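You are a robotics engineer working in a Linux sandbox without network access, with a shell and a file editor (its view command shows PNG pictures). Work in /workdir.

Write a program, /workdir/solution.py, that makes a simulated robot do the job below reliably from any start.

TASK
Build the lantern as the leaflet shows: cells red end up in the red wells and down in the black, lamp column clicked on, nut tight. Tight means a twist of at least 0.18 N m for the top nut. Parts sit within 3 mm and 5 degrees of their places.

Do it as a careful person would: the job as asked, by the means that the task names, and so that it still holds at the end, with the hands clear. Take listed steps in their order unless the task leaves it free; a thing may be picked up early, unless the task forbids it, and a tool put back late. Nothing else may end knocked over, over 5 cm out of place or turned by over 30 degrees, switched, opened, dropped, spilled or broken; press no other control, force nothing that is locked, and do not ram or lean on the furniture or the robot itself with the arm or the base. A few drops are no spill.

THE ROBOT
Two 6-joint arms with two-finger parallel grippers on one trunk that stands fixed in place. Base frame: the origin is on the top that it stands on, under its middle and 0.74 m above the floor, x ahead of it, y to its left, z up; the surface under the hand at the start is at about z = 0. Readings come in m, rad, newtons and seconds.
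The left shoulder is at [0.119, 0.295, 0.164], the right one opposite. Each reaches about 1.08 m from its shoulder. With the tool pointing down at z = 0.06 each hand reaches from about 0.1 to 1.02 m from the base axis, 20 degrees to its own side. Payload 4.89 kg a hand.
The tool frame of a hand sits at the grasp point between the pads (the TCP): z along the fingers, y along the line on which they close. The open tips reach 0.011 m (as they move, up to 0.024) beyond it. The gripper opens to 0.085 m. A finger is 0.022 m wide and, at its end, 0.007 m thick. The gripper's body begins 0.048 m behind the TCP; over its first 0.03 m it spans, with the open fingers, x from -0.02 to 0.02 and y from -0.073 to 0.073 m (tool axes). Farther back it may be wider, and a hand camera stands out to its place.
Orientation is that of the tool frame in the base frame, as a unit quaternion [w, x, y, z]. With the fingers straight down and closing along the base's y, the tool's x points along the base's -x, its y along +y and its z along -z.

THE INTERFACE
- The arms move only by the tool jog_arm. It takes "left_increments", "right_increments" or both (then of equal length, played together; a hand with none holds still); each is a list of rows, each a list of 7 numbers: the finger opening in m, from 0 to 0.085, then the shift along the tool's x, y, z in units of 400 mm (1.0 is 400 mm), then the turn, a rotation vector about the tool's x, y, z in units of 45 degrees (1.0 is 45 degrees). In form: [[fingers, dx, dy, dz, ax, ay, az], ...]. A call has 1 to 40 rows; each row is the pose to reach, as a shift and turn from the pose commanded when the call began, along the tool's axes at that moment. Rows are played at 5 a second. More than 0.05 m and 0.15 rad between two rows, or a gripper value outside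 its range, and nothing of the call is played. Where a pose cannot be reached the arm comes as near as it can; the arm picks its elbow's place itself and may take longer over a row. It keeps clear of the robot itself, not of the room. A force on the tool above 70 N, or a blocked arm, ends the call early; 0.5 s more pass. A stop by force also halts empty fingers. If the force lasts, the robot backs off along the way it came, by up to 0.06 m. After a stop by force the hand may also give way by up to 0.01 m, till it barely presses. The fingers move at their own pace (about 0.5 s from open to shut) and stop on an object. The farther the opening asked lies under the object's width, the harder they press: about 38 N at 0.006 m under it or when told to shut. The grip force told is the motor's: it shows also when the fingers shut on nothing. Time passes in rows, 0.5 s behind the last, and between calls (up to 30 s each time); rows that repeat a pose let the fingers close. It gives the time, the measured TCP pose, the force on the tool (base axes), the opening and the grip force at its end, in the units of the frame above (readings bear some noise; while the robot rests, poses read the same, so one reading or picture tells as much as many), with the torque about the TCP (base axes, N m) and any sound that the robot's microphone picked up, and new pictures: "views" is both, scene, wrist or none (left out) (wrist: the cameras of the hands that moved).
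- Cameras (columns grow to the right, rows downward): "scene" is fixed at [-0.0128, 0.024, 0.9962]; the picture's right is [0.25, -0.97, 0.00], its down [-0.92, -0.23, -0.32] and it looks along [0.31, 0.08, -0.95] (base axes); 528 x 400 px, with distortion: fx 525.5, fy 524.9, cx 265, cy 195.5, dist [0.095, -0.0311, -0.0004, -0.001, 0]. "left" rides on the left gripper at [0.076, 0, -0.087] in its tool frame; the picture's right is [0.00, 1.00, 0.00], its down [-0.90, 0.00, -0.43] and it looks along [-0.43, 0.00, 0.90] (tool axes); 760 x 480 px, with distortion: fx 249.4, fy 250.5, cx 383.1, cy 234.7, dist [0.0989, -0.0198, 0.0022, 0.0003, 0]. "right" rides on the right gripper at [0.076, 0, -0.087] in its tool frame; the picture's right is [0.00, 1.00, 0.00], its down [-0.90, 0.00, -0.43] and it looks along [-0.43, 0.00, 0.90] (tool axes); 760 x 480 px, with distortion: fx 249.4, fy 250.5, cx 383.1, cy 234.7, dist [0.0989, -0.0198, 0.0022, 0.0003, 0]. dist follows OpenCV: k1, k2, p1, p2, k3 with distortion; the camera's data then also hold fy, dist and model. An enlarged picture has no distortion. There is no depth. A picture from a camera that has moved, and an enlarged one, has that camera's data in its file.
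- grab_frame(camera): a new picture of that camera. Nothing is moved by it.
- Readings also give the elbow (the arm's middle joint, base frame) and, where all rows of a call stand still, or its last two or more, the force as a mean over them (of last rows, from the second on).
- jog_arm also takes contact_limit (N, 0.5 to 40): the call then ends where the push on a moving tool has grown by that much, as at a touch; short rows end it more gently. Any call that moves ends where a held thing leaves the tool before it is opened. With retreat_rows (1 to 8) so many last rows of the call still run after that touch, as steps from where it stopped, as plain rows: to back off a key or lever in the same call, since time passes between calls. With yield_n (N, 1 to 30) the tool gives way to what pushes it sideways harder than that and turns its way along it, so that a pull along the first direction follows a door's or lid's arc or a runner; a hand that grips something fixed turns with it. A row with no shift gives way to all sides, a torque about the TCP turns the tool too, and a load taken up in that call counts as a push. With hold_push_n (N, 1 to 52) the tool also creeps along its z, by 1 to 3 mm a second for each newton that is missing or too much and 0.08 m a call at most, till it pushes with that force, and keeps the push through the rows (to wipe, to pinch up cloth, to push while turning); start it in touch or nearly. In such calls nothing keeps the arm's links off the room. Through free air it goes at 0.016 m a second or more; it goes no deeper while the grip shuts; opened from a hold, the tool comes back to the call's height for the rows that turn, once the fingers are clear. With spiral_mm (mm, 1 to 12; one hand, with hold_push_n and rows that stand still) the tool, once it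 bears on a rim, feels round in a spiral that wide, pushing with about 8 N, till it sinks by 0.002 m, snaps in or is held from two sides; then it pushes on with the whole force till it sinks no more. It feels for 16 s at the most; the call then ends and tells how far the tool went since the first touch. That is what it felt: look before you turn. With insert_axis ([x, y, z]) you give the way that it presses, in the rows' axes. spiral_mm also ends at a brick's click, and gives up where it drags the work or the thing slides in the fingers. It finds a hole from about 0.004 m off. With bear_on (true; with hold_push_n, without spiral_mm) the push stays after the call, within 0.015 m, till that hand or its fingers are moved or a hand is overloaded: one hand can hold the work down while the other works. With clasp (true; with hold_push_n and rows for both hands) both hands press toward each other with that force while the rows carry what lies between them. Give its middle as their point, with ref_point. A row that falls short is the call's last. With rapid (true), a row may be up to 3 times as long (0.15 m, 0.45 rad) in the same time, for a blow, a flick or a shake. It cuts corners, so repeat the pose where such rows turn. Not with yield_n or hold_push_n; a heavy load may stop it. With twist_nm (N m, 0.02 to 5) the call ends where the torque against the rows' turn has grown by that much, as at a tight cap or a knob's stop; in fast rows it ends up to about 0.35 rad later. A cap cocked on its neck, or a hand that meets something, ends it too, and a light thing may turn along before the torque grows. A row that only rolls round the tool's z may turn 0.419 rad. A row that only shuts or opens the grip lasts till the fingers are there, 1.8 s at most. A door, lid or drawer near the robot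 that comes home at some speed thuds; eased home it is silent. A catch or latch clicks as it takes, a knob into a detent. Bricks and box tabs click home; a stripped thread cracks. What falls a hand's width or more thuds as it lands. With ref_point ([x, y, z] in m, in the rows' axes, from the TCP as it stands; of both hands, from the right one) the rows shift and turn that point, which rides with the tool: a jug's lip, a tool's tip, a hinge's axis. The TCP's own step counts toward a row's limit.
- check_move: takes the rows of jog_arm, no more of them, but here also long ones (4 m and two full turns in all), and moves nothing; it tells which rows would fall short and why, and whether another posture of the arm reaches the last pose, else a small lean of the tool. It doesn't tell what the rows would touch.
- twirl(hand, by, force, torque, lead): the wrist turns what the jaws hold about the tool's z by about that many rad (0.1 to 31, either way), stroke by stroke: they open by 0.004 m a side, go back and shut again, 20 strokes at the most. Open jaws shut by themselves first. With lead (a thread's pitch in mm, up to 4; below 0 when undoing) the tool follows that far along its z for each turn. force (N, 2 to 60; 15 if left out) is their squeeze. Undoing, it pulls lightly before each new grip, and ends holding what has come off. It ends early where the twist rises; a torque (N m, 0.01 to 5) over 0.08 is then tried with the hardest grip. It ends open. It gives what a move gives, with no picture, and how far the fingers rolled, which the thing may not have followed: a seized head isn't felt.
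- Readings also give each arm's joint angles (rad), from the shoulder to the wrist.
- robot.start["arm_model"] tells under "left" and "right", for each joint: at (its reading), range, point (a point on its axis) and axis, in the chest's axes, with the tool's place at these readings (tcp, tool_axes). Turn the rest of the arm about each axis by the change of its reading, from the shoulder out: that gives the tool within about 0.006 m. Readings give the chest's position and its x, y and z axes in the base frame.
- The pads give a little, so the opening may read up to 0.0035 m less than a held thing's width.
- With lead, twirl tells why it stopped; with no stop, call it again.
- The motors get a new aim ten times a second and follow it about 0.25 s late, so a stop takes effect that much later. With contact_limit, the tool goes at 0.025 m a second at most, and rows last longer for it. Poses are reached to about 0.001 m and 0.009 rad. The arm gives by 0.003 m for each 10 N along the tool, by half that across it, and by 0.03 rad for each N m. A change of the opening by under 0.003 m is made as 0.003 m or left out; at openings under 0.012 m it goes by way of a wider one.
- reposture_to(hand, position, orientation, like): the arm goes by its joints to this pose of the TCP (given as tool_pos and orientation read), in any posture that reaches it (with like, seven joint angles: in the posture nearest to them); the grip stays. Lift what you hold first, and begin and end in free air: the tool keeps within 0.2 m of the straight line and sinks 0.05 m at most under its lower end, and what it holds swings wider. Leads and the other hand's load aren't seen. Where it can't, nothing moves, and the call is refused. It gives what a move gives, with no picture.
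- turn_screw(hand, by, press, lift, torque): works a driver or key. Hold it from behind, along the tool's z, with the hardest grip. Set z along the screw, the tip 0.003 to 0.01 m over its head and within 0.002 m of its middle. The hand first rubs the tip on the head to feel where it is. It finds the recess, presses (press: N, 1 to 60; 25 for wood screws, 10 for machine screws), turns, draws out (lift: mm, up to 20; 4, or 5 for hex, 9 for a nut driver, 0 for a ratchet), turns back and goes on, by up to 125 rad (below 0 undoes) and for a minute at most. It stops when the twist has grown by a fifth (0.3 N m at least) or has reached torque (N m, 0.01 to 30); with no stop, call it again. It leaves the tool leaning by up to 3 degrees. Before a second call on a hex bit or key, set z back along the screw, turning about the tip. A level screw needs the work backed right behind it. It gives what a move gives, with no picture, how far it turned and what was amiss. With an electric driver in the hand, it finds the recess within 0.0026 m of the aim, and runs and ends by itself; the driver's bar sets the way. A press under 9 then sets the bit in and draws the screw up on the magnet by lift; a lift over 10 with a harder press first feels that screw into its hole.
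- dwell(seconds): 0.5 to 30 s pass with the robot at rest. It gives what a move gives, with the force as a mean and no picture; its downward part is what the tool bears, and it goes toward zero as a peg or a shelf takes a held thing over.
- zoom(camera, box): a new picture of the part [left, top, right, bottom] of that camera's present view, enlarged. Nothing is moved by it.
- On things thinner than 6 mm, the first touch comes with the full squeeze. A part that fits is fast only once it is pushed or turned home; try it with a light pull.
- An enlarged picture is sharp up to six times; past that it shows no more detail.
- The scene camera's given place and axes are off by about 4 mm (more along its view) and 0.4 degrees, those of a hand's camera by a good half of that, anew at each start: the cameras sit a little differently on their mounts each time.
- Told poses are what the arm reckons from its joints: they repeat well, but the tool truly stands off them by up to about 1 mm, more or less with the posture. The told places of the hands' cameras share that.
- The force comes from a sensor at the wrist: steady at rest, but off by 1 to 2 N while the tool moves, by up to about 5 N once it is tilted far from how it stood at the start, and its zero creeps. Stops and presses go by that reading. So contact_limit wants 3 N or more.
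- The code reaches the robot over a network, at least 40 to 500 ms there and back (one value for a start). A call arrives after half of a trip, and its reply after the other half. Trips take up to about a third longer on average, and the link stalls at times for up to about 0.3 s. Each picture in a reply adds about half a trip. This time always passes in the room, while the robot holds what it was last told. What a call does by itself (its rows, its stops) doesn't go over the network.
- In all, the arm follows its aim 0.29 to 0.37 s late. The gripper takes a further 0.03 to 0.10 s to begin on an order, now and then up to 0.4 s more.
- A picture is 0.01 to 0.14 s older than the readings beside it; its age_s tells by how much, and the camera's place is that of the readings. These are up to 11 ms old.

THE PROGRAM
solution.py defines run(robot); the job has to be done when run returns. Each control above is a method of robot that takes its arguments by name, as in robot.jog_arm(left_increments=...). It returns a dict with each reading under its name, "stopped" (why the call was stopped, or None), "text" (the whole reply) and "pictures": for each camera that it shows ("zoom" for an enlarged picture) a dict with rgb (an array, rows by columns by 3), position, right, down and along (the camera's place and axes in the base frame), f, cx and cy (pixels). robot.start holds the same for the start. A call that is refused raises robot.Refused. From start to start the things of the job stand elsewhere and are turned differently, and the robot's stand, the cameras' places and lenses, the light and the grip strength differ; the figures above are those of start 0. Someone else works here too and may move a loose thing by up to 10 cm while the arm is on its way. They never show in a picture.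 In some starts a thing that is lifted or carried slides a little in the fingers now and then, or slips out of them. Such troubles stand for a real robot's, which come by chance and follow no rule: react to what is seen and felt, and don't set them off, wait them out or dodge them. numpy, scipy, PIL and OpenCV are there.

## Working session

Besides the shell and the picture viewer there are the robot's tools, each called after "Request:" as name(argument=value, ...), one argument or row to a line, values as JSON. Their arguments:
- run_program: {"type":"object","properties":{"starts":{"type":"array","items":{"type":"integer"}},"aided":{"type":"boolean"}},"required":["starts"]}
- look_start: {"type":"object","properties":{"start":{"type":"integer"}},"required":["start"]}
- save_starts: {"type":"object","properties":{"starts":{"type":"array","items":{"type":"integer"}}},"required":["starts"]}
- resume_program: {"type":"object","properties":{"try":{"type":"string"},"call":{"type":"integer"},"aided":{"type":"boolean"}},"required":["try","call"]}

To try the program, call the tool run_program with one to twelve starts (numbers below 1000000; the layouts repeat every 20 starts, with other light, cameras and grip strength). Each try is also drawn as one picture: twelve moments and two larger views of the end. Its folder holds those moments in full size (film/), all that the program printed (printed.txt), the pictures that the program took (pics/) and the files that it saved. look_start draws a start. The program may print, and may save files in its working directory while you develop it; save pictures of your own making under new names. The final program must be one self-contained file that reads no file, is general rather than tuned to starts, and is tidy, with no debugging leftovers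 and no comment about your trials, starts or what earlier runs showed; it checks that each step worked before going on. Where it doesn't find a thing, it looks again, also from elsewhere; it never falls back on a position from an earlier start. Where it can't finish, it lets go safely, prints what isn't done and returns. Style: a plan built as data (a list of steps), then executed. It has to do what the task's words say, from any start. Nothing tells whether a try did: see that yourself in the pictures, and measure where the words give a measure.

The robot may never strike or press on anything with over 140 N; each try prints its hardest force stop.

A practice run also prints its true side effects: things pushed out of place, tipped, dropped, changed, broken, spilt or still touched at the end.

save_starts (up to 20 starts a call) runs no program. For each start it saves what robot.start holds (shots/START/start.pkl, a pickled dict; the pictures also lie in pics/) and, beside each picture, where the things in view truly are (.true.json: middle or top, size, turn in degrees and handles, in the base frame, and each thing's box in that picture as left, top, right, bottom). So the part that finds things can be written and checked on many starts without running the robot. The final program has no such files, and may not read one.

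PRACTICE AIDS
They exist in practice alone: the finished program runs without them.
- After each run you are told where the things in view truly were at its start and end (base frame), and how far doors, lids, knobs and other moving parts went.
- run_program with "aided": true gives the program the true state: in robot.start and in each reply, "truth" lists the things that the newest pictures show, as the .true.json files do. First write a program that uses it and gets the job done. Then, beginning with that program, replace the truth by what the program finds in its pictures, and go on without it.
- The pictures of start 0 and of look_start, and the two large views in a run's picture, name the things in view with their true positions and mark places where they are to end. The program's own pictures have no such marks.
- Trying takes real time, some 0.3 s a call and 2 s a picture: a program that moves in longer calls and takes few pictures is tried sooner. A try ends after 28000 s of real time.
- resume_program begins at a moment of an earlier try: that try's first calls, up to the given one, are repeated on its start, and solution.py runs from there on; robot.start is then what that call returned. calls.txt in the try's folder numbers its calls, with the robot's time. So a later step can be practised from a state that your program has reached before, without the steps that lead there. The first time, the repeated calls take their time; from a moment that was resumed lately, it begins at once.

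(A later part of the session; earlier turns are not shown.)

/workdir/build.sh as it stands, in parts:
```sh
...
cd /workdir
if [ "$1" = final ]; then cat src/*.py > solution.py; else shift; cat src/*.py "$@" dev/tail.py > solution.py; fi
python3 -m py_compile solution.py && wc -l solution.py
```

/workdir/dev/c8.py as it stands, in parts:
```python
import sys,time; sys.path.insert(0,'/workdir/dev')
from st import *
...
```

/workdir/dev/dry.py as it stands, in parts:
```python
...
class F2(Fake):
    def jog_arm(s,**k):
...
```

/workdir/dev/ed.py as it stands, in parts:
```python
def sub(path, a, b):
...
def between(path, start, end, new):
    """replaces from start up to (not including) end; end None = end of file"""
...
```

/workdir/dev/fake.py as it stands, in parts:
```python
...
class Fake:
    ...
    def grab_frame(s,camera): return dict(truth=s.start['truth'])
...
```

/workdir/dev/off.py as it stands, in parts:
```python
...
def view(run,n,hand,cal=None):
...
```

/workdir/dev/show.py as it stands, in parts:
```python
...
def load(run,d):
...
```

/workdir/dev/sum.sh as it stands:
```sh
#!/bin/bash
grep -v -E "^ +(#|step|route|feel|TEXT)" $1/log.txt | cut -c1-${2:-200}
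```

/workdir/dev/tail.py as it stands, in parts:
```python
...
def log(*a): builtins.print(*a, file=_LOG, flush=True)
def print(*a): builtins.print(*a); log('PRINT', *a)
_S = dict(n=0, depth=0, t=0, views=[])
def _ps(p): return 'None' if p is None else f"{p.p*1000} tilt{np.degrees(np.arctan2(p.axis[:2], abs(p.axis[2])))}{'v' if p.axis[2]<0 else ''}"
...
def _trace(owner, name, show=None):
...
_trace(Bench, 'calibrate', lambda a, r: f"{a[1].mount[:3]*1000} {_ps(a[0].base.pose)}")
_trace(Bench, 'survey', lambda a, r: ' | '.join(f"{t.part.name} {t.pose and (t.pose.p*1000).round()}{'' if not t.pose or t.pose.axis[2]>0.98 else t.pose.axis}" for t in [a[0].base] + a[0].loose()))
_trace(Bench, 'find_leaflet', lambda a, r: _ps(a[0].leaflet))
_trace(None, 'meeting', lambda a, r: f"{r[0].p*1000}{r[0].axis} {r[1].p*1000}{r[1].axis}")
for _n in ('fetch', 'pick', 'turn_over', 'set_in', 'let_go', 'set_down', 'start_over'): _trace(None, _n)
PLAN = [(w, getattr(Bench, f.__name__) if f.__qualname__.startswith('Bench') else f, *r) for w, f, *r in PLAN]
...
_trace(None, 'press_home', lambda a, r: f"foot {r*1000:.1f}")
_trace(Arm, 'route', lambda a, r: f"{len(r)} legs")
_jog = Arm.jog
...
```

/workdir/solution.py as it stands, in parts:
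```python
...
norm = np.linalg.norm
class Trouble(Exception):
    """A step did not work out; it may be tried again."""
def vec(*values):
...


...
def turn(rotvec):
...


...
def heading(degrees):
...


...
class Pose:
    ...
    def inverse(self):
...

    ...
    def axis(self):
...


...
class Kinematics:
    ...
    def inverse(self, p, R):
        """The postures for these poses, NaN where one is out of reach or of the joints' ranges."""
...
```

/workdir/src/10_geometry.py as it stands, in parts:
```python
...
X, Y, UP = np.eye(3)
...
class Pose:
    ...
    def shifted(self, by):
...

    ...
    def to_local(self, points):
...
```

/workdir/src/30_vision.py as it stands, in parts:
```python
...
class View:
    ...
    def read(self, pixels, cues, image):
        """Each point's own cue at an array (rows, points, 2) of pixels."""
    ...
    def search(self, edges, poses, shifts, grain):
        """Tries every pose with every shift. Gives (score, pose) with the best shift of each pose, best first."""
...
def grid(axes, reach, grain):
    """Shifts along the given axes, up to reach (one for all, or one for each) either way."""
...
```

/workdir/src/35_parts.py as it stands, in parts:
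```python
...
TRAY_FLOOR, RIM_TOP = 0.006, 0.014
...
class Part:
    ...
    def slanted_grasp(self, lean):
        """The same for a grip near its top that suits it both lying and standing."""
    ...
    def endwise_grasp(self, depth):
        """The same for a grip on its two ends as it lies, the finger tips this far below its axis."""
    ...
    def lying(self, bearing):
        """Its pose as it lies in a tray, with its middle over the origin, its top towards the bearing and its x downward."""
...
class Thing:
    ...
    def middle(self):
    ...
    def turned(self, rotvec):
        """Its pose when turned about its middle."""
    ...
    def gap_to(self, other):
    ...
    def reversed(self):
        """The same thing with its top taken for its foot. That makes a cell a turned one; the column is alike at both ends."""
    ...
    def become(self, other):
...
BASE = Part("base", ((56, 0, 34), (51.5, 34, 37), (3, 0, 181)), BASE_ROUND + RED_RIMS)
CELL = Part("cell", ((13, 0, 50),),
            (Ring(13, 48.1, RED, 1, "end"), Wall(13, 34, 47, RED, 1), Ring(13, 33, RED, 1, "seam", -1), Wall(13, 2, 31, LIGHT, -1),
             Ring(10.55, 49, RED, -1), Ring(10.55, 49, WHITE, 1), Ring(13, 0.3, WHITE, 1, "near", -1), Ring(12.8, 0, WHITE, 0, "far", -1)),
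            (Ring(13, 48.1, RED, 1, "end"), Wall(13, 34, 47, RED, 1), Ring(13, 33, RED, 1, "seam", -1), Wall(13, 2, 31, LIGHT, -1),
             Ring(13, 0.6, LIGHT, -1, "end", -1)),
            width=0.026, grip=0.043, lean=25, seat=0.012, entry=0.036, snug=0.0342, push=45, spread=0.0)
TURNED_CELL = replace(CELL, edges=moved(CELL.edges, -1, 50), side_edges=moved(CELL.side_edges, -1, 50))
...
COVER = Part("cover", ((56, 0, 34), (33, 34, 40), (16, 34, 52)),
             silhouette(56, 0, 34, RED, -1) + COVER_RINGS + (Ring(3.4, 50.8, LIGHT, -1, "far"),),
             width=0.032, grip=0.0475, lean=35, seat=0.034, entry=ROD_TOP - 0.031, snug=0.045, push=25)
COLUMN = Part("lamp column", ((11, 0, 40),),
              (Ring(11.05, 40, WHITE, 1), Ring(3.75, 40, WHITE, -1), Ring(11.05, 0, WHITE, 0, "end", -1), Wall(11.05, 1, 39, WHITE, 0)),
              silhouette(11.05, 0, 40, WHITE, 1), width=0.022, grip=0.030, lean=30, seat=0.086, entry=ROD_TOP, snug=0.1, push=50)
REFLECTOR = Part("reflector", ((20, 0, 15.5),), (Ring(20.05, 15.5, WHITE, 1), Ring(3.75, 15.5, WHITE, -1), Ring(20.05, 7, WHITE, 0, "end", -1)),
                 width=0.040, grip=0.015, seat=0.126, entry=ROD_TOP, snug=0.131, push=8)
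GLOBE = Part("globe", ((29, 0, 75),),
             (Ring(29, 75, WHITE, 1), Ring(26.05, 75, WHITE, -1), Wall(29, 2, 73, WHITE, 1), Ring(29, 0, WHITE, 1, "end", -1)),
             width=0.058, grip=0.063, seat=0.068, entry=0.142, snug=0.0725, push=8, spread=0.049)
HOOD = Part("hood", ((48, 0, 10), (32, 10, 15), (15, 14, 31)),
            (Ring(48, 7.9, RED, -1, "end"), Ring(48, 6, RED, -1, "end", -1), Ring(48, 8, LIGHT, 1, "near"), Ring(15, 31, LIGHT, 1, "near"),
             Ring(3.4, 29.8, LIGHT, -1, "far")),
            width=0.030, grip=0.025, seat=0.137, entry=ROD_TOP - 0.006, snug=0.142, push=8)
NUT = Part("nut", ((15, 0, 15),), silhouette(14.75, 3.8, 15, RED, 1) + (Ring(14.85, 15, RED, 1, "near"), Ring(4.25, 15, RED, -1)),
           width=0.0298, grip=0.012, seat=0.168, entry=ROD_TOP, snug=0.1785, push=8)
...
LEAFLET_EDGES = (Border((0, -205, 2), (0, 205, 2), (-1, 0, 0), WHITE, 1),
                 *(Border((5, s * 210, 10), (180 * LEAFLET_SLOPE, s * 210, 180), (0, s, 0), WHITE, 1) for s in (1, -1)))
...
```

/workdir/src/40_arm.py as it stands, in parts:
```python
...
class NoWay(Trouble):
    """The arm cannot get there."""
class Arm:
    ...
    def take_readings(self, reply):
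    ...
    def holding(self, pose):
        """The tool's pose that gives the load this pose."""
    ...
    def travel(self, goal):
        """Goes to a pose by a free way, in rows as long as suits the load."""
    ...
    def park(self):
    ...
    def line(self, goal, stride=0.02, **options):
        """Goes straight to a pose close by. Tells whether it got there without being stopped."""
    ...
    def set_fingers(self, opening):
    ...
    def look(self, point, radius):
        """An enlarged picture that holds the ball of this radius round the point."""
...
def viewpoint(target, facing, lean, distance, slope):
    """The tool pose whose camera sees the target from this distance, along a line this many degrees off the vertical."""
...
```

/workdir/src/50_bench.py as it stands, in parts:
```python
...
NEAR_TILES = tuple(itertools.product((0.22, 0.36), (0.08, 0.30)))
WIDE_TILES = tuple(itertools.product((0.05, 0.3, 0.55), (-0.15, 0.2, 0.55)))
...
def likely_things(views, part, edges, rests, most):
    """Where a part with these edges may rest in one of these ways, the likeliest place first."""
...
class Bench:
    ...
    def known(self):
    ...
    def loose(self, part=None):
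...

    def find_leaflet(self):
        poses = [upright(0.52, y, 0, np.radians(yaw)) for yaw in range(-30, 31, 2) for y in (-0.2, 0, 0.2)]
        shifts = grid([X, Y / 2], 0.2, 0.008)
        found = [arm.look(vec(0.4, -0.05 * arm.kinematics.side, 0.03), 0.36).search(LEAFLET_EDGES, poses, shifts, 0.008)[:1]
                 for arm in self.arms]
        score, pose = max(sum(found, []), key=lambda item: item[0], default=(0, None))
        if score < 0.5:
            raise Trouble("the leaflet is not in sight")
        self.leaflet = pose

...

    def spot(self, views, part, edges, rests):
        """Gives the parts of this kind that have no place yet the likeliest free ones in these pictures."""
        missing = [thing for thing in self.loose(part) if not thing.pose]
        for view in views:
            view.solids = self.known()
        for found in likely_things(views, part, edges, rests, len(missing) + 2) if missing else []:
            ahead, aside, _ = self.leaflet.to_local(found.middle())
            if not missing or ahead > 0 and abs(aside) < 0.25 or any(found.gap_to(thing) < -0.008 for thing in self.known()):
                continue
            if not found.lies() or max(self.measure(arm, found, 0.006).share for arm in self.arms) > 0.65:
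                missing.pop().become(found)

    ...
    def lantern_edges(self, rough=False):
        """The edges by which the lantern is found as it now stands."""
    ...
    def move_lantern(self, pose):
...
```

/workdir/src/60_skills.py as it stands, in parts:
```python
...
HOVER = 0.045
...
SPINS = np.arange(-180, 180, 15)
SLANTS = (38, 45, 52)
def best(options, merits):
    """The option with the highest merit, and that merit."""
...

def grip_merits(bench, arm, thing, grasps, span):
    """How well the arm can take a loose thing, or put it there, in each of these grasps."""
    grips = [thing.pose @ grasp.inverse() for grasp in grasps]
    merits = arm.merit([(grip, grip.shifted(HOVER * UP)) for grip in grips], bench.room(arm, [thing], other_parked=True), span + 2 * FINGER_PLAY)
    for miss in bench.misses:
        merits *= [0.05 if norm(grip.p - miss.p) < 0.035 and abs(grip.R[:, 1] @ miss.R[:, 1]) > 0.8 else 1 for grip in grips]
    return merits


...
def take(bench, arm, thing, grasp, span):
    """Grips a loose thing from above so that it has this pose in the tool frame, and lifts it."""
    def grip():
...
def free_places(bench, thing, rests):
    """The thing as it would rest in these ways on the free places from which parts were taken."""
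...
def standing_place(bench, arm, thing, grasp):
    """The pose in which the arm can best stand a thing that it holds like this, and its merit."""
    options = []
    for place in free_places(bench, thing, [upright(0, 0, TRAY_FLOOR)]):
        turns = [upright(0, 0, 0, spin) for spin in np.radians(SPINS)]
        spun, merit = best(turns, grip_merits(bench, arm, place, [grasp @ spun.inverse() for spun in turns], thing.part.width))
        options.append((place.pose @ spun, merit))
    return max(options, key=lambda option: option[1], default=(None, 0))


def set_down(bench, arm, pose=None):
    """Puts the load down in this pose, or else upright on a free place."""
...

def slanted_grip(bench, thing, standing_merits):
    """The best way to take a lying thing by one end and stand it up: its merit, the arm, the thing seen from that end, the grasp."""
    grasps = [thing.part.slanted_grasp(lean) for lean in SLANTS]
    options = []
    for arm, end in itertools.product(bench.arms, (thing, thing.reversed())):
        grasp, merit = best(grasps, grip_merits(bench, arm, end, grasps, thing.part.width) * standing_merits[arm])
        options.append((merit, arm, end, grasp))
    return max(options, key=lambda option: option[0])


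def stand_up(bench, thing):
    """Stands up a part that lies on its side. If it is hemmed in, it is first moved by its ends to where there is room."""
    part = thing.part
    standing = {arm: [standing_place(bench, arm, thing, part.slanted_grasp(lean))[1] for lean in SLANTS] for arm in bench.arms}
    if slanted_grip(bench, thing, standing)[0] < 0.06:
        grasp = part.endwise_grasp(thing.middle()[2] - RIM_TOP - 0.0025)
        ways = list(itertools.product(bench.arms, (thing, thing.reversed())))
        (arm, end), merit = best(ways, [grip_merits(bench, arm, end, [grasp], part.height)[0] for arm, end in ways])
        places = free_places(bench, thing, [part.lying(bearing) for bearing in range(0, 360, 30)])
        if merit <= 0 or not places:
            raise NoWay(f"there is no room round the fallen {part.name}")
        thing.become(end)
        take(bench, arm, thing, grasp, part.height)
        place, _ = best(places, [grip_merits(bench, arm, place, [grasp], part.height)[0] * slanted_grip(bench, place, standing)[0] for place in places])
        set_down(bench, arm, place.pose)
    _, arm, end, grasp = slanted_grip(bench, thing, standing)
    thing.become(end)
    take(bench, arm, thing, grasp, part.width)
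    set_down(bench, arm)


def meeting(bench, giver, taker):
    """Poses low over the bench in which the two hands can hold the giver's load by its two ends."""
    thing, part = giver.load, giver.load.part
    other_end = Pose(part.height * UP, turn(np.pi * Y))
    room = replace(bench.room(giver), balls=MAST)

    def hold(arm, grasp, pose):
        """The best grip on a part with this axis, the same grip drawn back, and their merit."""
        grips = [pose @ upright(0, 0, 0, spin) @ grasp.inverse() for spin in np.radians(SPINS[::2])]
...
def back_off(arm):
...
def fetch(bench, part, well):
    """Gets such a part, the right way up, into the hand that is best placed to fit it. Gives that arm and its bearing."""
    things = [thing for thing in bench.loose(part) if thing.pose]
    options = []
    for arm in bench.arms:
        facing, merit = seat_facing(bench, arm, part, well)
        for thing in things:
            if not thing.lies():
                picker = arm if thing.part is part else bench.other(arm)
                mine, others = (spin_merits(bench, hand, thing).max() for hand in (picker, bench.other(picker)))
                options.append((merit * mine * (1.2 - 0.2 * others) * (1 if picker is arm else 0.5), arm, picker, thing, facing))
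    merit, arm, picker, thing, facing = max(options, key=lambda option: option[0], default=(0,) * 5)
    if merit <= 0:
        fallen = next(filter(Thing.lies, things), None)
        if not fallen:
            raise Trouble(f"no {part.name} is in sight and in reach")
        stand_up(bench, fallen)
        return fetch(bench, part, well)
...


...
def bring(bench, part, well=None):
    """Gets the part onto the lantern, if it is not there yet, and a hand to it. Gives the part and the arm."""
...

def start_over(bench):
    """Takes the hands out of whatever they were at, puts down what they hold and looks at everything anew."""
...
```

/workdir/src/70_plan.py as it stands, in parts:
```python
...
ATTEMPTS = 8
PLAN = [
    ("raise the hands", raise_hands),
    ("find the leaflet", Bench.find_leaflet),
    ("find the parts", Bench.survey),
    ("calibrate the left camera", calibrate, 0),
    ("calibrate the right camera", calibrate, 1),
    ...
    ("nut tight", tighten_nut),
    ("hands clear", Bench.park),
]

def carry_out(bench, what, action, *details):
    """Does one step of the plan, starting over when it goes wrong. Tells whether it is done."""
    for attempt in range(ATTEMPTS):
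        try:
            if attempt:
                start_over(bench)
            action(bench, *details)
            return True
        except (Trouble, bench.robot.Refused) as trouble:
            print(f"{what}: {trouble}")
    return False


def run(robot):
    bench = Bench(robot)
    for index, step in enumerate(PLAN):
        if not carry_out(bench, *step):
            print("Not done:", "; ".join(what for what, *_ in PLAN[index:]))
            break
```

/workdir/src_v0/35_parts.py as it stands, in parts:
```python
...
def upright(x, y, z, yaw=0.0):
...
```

```bash
cd /workdir/dev && cat > /tmp/e6.py <<'E'
import sys; sys.path.insert(0,'/workdir/dev')
from ed import *
V,P,A,B,S,L='src/30_vision.py','src/35_parts.py','src/40_arm.py','src/50_bench.py','src/60_skills.py','src/70_plan.py'
between(S,'def grip_merits','    merits = arm.merit([(grip, grip.shifted','''def grip_merits(bench, arm, thing, grasps, span, pose=None):
    """How well the arm can take a loose thing, or put it down in the given pose, in each of these grasps."""
    grips = [(pose or thing.pose) @ grasp.inverse() for grasp in grasps]
''')
between(S,'    options = []\n    for place in free_places','    return max(options','''    turns, options = [upright(0, 0, 0, spin) for spin in np.radians(SPINS)], []
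    for place in free_places(bench, thing, [upright(0, 0, TRAY_FLOOR)]):
        spun, merit = best(turns, grip_merits(bench, arm, thing, [grasp @ spun.inverse() for spun in turns], thing.part.width, place.pose))
        options.append((place.pose @ spun, merit))
''')
between(S,'def slanted_grip','def meeting','''def slanted_grip(bench, thing):
    """The best way to take a lying thing by one end and stand it up: its merit, the arm, the thing seen from that end, the grasp."""
    options = []
    for arm, slant in itertools.product(bench.arms, SLANTS):
        grasp = thing.part.slanted_grasp(slant)
        _, standing = standing_place(bench, arm, thing, grasp)
        for end in (thing, thing.reversed()):
            options.append((standing * grip_merits(bench, arm, thing, [grasp], thing.part.width, end.pose)[0], arm, end, grasp))
    return max(options, key=lambda option: option[0])


def lay_clear(bench, thing):
    """Moves a lying part by its two ends, over any tray's rim, to where there is room for a slanted grip. Leaves it if it cannot."""
    part = thing.part
    grasp, slanted = part.endwise_grasp(thing.middle()[2] - RIM_TOP - 0.0025), part.slanted_grasp(SLANTS[1])

    def merit(arm, place):
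        return grip_merits(bench, arm, thing, [grasp], part.height, place.pose)[0]

    def next_merit(place):
        return max(grip_merits(bench, arm, thing, [slanted], part.width, end.pose)[0] for arm in bench.arms for end in (place, place.reversed()))

    places = [(place, next_merit(place)) for place in free_places(bench, thing, [part.lying(bearing) for bearing in range(0, 360, 30)])]
    options = [(merit(arm, end) * merit(arm, place) * then, arm, end, place)
               for arm in bench.arms for end in (thing, thing.reversed()) for place, then in places]
    total, arm, end, place = max(options, key=lambda option: option[0], default=(0,) * 4)
    if total > 0:
        thing.become(end)
        take(bench, arm, thing, grasp, part.height)
        set_down(bench, arm, place.pose)


def stand_up(bench, thing):
    """Stands a part that lies on its side on a free place."""
    if slanted_grip(bench, thing)[0] < 0.06:
        lay_clear(bench, thing)
    merit, arm, end, grasp = slanted_grip(bench, thing)
    if merit <= 0:
        raise NoWay(f"there is no room round the fallen {thing.part.name}")
    thing.become(end)
    take(bench, arm, thing, grasp, thing.part.width)
    set_down(bench, arm)


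''')
between(S,'def start_over','    for arm in bench.arms:\n        if not arm.load','''def free_hands(bench):
    """Takes the hands out of whatever they were at, puts down what they hold and parks them."""
''')
sub(S,'''            set_down(bench, arm)
    bench.survey()
''','''            set_down(bench, arm)
    bench.park()
''')
between(B,'    def find_leaflet','    def spot','''    def lookouts(self):
        """The arms to look with: both as they are parked, then each in turn from another place."""
        self.park()
        yield self.arms
        for arm in self.arms:
            arm.travel(viewpoint(vec(0.25, -0.3 * arm.kinematics.side, 0), 0, -15, 0.58, -5))
            yield [arm]
            arm.park()

    def find_leaflet(self):
        poses = [upright(0.52, y, 0, np.radians(yaw)) for yaw in range(-30, 31, 2) for y in (-0.2, 0, 0.2)]
        for arms in self.lookouts():
            views = [arm.look(vec(0.4, -0.05 * arm.kinematics.side, 0.03), 0.36) for arm in arms]
            found = [item for view in views for item in view.search(LEAFLET_EDGES, poses, grid([X, Y / 2], 0.2, 0.008), 0.008)]
            score, pose = max(found, key=lambda item: item[0], default=(0, None))
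            if score > 0.5:
                return pose
        raise Trouble("the leaflet is not in sight")

    def overviews(self):
        """Sets of pictures of the top: from each lookout those of its middle, then those of all of it."""
        for arms in self.lookouts():
            for tiles in (NEAR_TILES, WIDE_TILES):
                yield [arm.look(vec(x, -y * arm.kinematics.side, 0.03), 0.13) for arm in arms for x, y in tiles]

    def survey(self):
        """Finds the lantern and all loose parts anew."""
        self.leaflet = self.leaflet or self.find_leaflet()
        lanterns = []
        for views in self.overviews():
            if not lanterns:
                lanterns = likely_things(views, BASE, self.lantern_edges(rough=True), [upright(0, 0, 0)], 2)
                if not lanterns:
                    continue
                self.move_lantern(Pose(lanterns[0].pose.p, (self.base.pose or lanterns[0].pose).R))
                for thing in self.loose():
                    thing.pose = None
            for part in (COVER, HOOD, GLOBE, CELL, NUT, REFLECTOR, COLUMN, TURNED_CELL):
                self.spot(views, part, part.edges, [upright(0, 0, TRAY_FLOOR)])
            for part, turns in ((CELL, 360), (COLUMN, 180)):
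                self.spot(views, part, part.side_edges, [part.lying(bearing) for bearing in range(0, turns, 15)])
            if all(thing.pose for thing in self.parts):
                return
        if not lanterns:
            raise Trouble("the base is not in sight")

''')
sub(L,'    ("find the leaflet", Bench.find_leaflet),\n','')
between(L,'def carry_out',None,'''def carry_out(bench, what, action, *details):
    """Does one step of the plan. When it goes wrong, frees the hands, looks at everything anew and tries again. Tells whether it is done."""
    for attempt in range(ATTEMPTS):
        try:
            if attempt:
                free_hands(bench)
                if action is not free_hands:
                    bench.survey()
            action(bench, *details)
            return True
        except (Trouble, bench.robot.Refused) as trouble:
            print(f"{what}: {trouble}")
    return False


def run(robot):
    bench = Bench(robot)
    for index, step in enumerate(PLAN):
        if not carry_out(bench, *step):
            carry_out(bench, *PLAN[-1])
            print("Not done:", "; ".join(what for what, *_ in PLAN[index:-1]))
            return
''')
sub(L,'("hands clear", Bench.park)','("hands clear", free_hands)')
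sub('dev/tail.py',"_ps(a[0].leaflet))","_ps(r))")
sub('dev/tail.py',"'set_down', 'start_over')","'set_down', 'stand_up', 'lay_clear', 'take')")
sub('dev/tail.py',"'' if not t.pose or t.pose.axis[2]>0.98 else t.pose.axis","'v' * (t.part is TURNED_CELL) + ('' if not t.pose or t.pose.axis[2]>0.98 else str(t.pose.axis))")
sub('dev/tail.py',"_trace(Arm, 'route'","_trace(Bench, 'measure', lambda a, r: f'pic#{_S[\"picn\"]} share {r.share:.2f} {_ps(r.pose)}')\n_trace(Arm, 'route'")
sub('dev/sum.sh','route|feel','route|measure|feel')
E
python3 /tmp/e6.py; cat > inj.py <<'E'
# dev: makes parts fall on purpose, once for each step named in INJECT
INJECT = dict.fromkeys(['cell into the first red', 'cell into the second red', 'cell into the first bl', 'cell into the second bl', 'lamp'], 1)
_pick, _co = pick, carry_out
def carry_out(bench, what, *rest):
    bench.step = what
    return _co(bench, what, *rest)
def pick(bench, arm, thing, facing):
    _pick(bench, arm, thing, facing)
    key = next((k for k in INJECT if bench.step.startswith(k) and INJECT[k]), None)
    if not key: return
    INJECT[key] -= 1
    rng = np.random.default_rng(int(abs(thing.pose.p[0]) * 1e7))
    for _ in range(50):
        p = thing.pose.p + [*rng.uniform(-0.07, 0.07, 2), rng.uniform(0.04, 0.13)]
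        if norm((p - bench.base.pose.p)[:2]) < 0.09: continue
        goal = arm.holding(Pose(p, turn(heading(rng.uniform(0, 360)) * rng.uniform(0.15, 0.45)) @ thing.pose.R))
        try: arm.travel(goal); break
        except NoWay: pass
    log('DROP', thing.part.name, p * 1000)
    arm.take_readings(arm.robot.jog_arm(**{arm.name + '_increments': [[thing.part.width + 0.03, 0, 0, 0, 0, 0, 0]] * 3}))
    arm.set_fingers(0)
def truth(bench):
    T = bench.robot.grab_frame(camera='scene').get('truth', []) + bench.robot.grab_frame(camera=min(bench.arms, key=lambda a: a.pose.p[2]).name).get('truth', [])
    T = {tuple(t['centre']): t for t in T}.values()
    log('   TRUTH', ' | '.join(f"{t['name'][-6:]}{(np.array(t['centre'])*1000).round()}t{t['tilt']}y{t['yaw']}" for t in T if 'tilt' in t and ('cell' in t['name'][-4:] or 'column' in t['name'])))
_su = stand_up
def stand_up(bench, thing):
    truth(bench); _su(bench, thing); truth(bench)
E
cd ..; ./build.sh dev dev/p1.py dev/inj.py; python3 -m pyflakes solution.py 2>/dev/null | head
```

```text
1817 solution.py
```

```bash
cd /workdir && cat > dev/dry.py <<'E'
"""dry.py mode n... : offline run with perfect perception. mode: plain | moved (base shifted) | fallen (cells, column lying) | scatter"""
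import sys,os,pickle,time,glob,types,numpy as np
sys.path.insert(0,'/workdir/dev')
from fake import Fake
L=pickle.load(open('/workdir/dev/layouts.pkl','rb'))
NAMES={'base':'lantern base','cell':'lantern cell','cover':'cell cover','lamp column':'lamp column','reflector':'reflector cone','globe':'lantern globe','hood':'lantern hood','nut':'top nut'}
PATCH='''
def _leaflet(s):
    t=[t for t in _T if 'leaflet' in t['name']][0];p=upright(*t['centre'][:2],0,np.radians(t['yaw']+90));return p.shifted(-0.0965*p.R[:,0])
def _in_tray(p,r):
    return any(abs(p[0]-t['centre'][0])<t['size'][1]/2+r and abs(p[1]-t['centre'][1])<t['size'][0]/2+r for t in _T if 'tray' in t['name'])
def _survey(s):
    s.leaflet=_leaflet(s);s.park();used=[]
    if s.base.pose: return
    for th in [s.base]+s.parts:
        t=[t for t in _T if t['name']==_NAMES[th.part.name] and not any(t is u for u in used)][0];used.append(t)
        th.pose=upright(*t['centre'][:2],0 if th is s.base else 0.006,np.radians(t['yaw']+45))
    def move(th,make,ok=lambda:True):
        old=th.pose
        for _ in range(300):
            th.pose=make(old)
            if ok() and all(th.gap_to(o)>0.002 for o in s.known() if o is not th) and s.leaflet.to_local(th.middle())[0]<-th.part.radius-0.02: return
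        th.pose=old
    shift=lambda a,b:heading(_rng.uniform(0,360))*_rng.uniform(a,b)
    if _MODE=='moved': move(s.base,lambda p:(p@upright(0,0,0,_rng.uniform(0,3))).shifted(shift(0.04,0.1)),lambda:not _in_tray(s.base.pose.p,0.056))
    if _MODE=='scatter':
        for k in _rng.choice(10,3,replace=False): move(s.parts[k],lambda p:p.shifted(shift(0.02,0.1)))
    if _MODE=='fallen':
        for th in (s.parts[3+_rng.integers(4)],s.parts[-1]):
            s.homes.append((th.pose.p,0.025))
            move(th,lambda p:th.part.lying(_rng.uniform(0,360)).shifted(p.p*[1,1,0]+shift(0,0.15)))
    log('SCENE',*[(t.middle()*1000).round() for t in s.known()])
Bench.survey=_survey
for k in dir(Bench):
    if k.startswith('check_') or k=='calibrate': setattr(Bench,k,lambda *a,**k:None)
def _sink(arm,depth,force,over=None):
    th=arm.load
    if th is None: d=depth-0.012
    elif abs(depth-0.06)<1e-9: d=HOVER
    else: d=th.pose.p[2]-th.part.seat
    arm.line(arm.pose.shifted(-d*UP));arm.bench.heard.append('snap');return arm.pose.p[2]
Arm.sink=_sink
_close=close_on
def close_on(arm,thing,span):
    sf=arm.set_fingers;arm.set_fingers=lambda o:sf(span-0.001);_close(arm,thing,span);del arm.set_fingers
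Arm.twirl=lambda *a:True
def _tight(bench):
    nut,arm=bring(bench,NUT);R=arm.pose
    for a in (0.3,-0.64): arm.line(R.turned(turn(a*UP),R.p))
    back_off(arm)
PLAN=[(w,_survey if w.startswith('find') else _tight if w=='nut tight' else f,*r) for w,f,*r in PLAN]
ATTEMPTS=1
'''
def go(a):
    mode,n=a
    d=f'/tmp/fk/{mode}{n}';os.makedirs(d,exist_ok=True);os.chdir(d)
    m=types.ModuleType('sol');sys.modules['sol']=m;G=m.__dict__
    G.update(_T=L[n%20],_NAMES=NAMES,_MODE=mode,_rng=np.random.default_rng(n))
    exec(compile(''.join(open(f).read() for f in sorted(glob.glob('/workdir/src/*.py')))+PATCH+open('/workdir/dev/tail.py').read(),'sol','exec'),G)
    f=Fake(n%20,G);t=time.time();G['run'](f)
    lines=[l.strip() for l in open('log.txt')]
    return f"{n} calls {f.calls} rows {f.rows} {time.time()-t:.0f}s "+' '.join(l.split()[1][0] if l[0] in 'ps' and l[:2]!='st' else l[:3] for l in lines if l.startswith(('pick ','set_in ','stand_up','lay_clear')))
if __name__=='__main__':
    from multiprocessing import Pool
    with Pool(2) as p:
        for r in p.imap(go,[(sys.argv[1],n) for n in ([int(a) for a in sys.argv[2:]] or range(20))]): print(r,flush=True)
E
export OMP_NUM_THREADS=1 OPENBLAS_NUM_THREADS=1; python3 dev/dry.py fallen 2>&1 | cut -c1-250
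```

```text
0 calls 7 rows 60 0s r
1 calls 6 rows 46 0s r
2 calls 6 rows 45 0s l
3 calls 6 rows 54 0s r
4 calls 6 rows 58 0s r
5 calls 6 rows 50 0s r
6 calls 6 rows 55 0s r
7 calls 6 rows 58 0s r
8 calls 6 rows 59 0s r
9 calls 6 rows 54 0s r
10 calls 6 rows 52 0s r
11 calls 6 rows 41 0s r
12 calls 6 rows 48 0s r
13 calls 6 rows 60 0s r
14 calls 6 rows 46 0s r
15 calls 6 rows 42 0s r
16 calls 6 rows 47 0s r
17 calls 6 rows 48 0s r
18 calls 6 rows 44 0s l
19 calls 6 rows 45 0s r
CRASH ", line 1734, in g
  File "sol", line 1476, in fetch
  File "sol", line 1734, in g
  File "sol", line 1251, in pick
  File "sol", line 1734, in g
  File "sol", line 1234, in take
  File "sol", line 1737, in g
  File "sol", line 1760, in <lambda>
  File "sol", line 1759, in <lambda>
KeyError: 'picn'

CRASH ", line 1734, in g
  File "sol", line 1476, in fetch
  File "sol", line 1734, in g
  File "sol", line 1251, in pick
  File "sol", line 1734, in g
  File "sol", line 1234, in take
  File "sol", line 1737, in g
  File "sol", line 1760, in <lambda>
  File "sol", line 1759, in <lambda>
KeyError: 'picn'

CRASH ", line 1734, in g
  File "sol", line 1476, in fetch
  File "sol", line 1734, in g
  File "sol", line 1251, in pick
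  File "sol", line 1734, in g
  File "sol", line 1234, in take
  File "sol", line 1737, in g
  File "sol", line 1760, in <lambda>
  File "sol", line 1759, in <lambda>
KeyError: 'picn'

CRASH ", line 1734, in g
  File "sol", line 1476, in fetch
  File "sol", line 1734, in g
  File "sol", line 1251, in pick
  File "sol", line 1734, in g
  File "sol", line 1234, in take
  File "sol", line 1737, in g
  File "sol", line 1760, in <lambda>
  File "sol", line 1759, in <lambda>
KeyError: 'picn'

CRASH ", line 1734, in g
  File "sol", line 1476, in fetch
  File "sol", line 1734, in g
  File "sol", line 1251, in pick
  File "sol", line 1734, in g
  File "sol", line 1234, in take
  File "sol", line 1737, in g
  File "sol", line 1760, in <lambda>
  File "sol", line 1759, in <lambda>
KeyError: 'picn'

CRASH ", line 1734, in g
  File "sol", line 1476, in fetch
  File "sol", line 1734, in g
  File "sol", line 1251, in pick
  File "sol", line 1734, in g
  File "sol", line 1234, in take
  File "sol", line 1737, in g
  File "sol", line 1760, in <lambda>
  File "sol", line 1759, in <lambda>
KeyError: 'picn'

CRASH ", line 1734, in g
  File "sol", line 1476, in fetch
  File "sol", line 1734, in g
  File "sol", line 1251, in pick
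  File "sol", line 1734, in g
  File "sol", line 1234, in take
  File "sol", line 1737, in g
  File "sol", line 1760, in <lambda>
  File "sol", line 1759, in <lambda>
KeyError: 'picn'

CRASH ", line 1734, in g
  File "sol", line 1476, in fetch
  File "sol", line 1734, in g
  File "sol", line 1251, in pick
  File "sol", line 1734, in g
  File "sol", line 1234, in take
  File "sol", line 1737, in g
  File "sol", line 1760, in <lambda>
  File "sol", line 1759, in <lambda>
KeyError: 'picn'

CRASH ", line 1734, in g
  File "sol", line 1476, in fetch
  File "sol", line 1734, in g
  File "sol", line 1251, in pick
  File "sol", line 1734, in g
  File "sol", line 1234, in take
  File "sol", line 1737, in g
  File "sol", line 1760, in <lambda>
  File "sol", line 1759, in <lambda>
KeyError: 'picn'

CRASH ", line 1734, in g
  File "sol", line 1476, in fetch
  File "sol", line 1734, in g
  File "sol", line 1251, in pick
  File "sol", line 1734, in g
  File "sol", line 1234, in take
  File "sol", line 1737, in g
  File "sol", line 1760, in <lambda>
  File "sol", line 1759, in <lambda>
KeyError: 'picn'

CRASH ", line 1734, in g
  File "sol", line 1476, in fetch
  File "sol", line 1734, in g
  File "sol", line 1251, in pick
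  File "sol", line 1734, in g
  File "sol", line 1234, in take
  File "sol", line 1737, in g
  File "sol", line 1760, in <lambda>
  File "sol", line 1759, in <lambda>
KeyError: 'picn'

CRASH ", line 1734, in g
  File "sol", line 1476, in fetch
  File "sol", line 1734, in g
  File "sol", line 1251, in pick
  File "sol", line 1734, in g
  File "sol", line 1234, in take
  File "sol", line 1737, in g
  File "sol", line 1760, in <lambda>
  File "sol", line 1759, in <lambda>
KeyError: 'picn'

CRASH ", line 1734, in g
  File "sol", line 1476, in fetch
  File "sol", line 1734, in g
  File "sol", line 1251, in pick
  File "sol", line 1734, in g
  File "sol", line 1234, in take
  File "sol", line 1737, in g
  File "sol", line 1760, in <lambda>
  File "sol", line 1759, in <lambda>
KeyError: 'picn'

CRASH ", line 1734, in g
  File "sol", line 1476, in fetch
  File "sol", line 1734, in g
  File "sol", line 1251, in pick
  File "sol", line 1734, in g
  File "sol", line 1234, in take
  File "sol", line 1737, in g
  File "sol", line 1760, in <lambda>
  File "sol", line 1759, in <lambda>
KeyError: 'picn'

CRASH ", line 1734, in g
  File "sol", line 1476, in fetch
  File "sol", line 1734, in g
  File "sol", line 1251, in pick
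  File "sol", line 1734, in g
  File "sol", line 1234, in take
  File "sol", line 1737, in g
  File "sol", line 1760, in <lambda>
  File "sol", line 1759, in <lambda>
KeyError: 'picn'

CRASH ", line 1734, in g
  File "sol", line 1476, in fetch
  File "sol", line 1734, in g
  File "sol", line 1251, in pick
  File "sol", line 1734, in g
  File "sol", line 1234, in take
  File "sol", line 1737, in g
  File "sol", line 1760, in <lambda>
  File "sol", line 1759, in <lambda>
KeyError: 'picn'

CRASH ", line 1734, in g
  File "sol", line 1476, in fetch
  File "sol", line 1734, in g
  File "sol", line 1251, in pick
  File "sol", line 1734, in g
  File "sol", line 1234, in take
  File "sol", line 1737, in g
  File "sol", line 1760, in <lambda>
  File "sol", line 1759, in <lambda>
KeyError: 'picn'

CRASH ", line 1734, in g
  File "sol", line 1476, in fetch
  File "sol", line 1734, in g
  File "sol", line 1251, in pick
  File "sol", line 1734, in g
  File "sol", line 1234, in take
  File "sol", line 1737, in g
  File "sol", line 1760, in <lambda>
  File "sol", line 1759, in <lambda>
KeyError: 'picn'

CRASH ", line 1734, in g
  File "sol", line 1476, in fetch
  File "sol", line 1734, in g
  File "sol", line 1251, in pick
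  File "sol", line 1734, in g
  File "sol", line 1234, in take
  File "sol", line 1737, in g
  File "sol", line 1760, in <lambda>
  File "sol", line 1759, in <lambda>
KeyError: 'picn'

CRASH ", line 1734, in g
  File "sol", line 1476, in fetch
  File "sol", line 1734, in g
  File "sol", line 1251, in pick
  File "sol", line 1734, in g
  File "sol", line 1234, in take
  File "sol", line 1737, in g
  File "sol", line 1760, in <lambda>
  File "sol", line 1759, in <lambda>
KeyError: 'picn'
```

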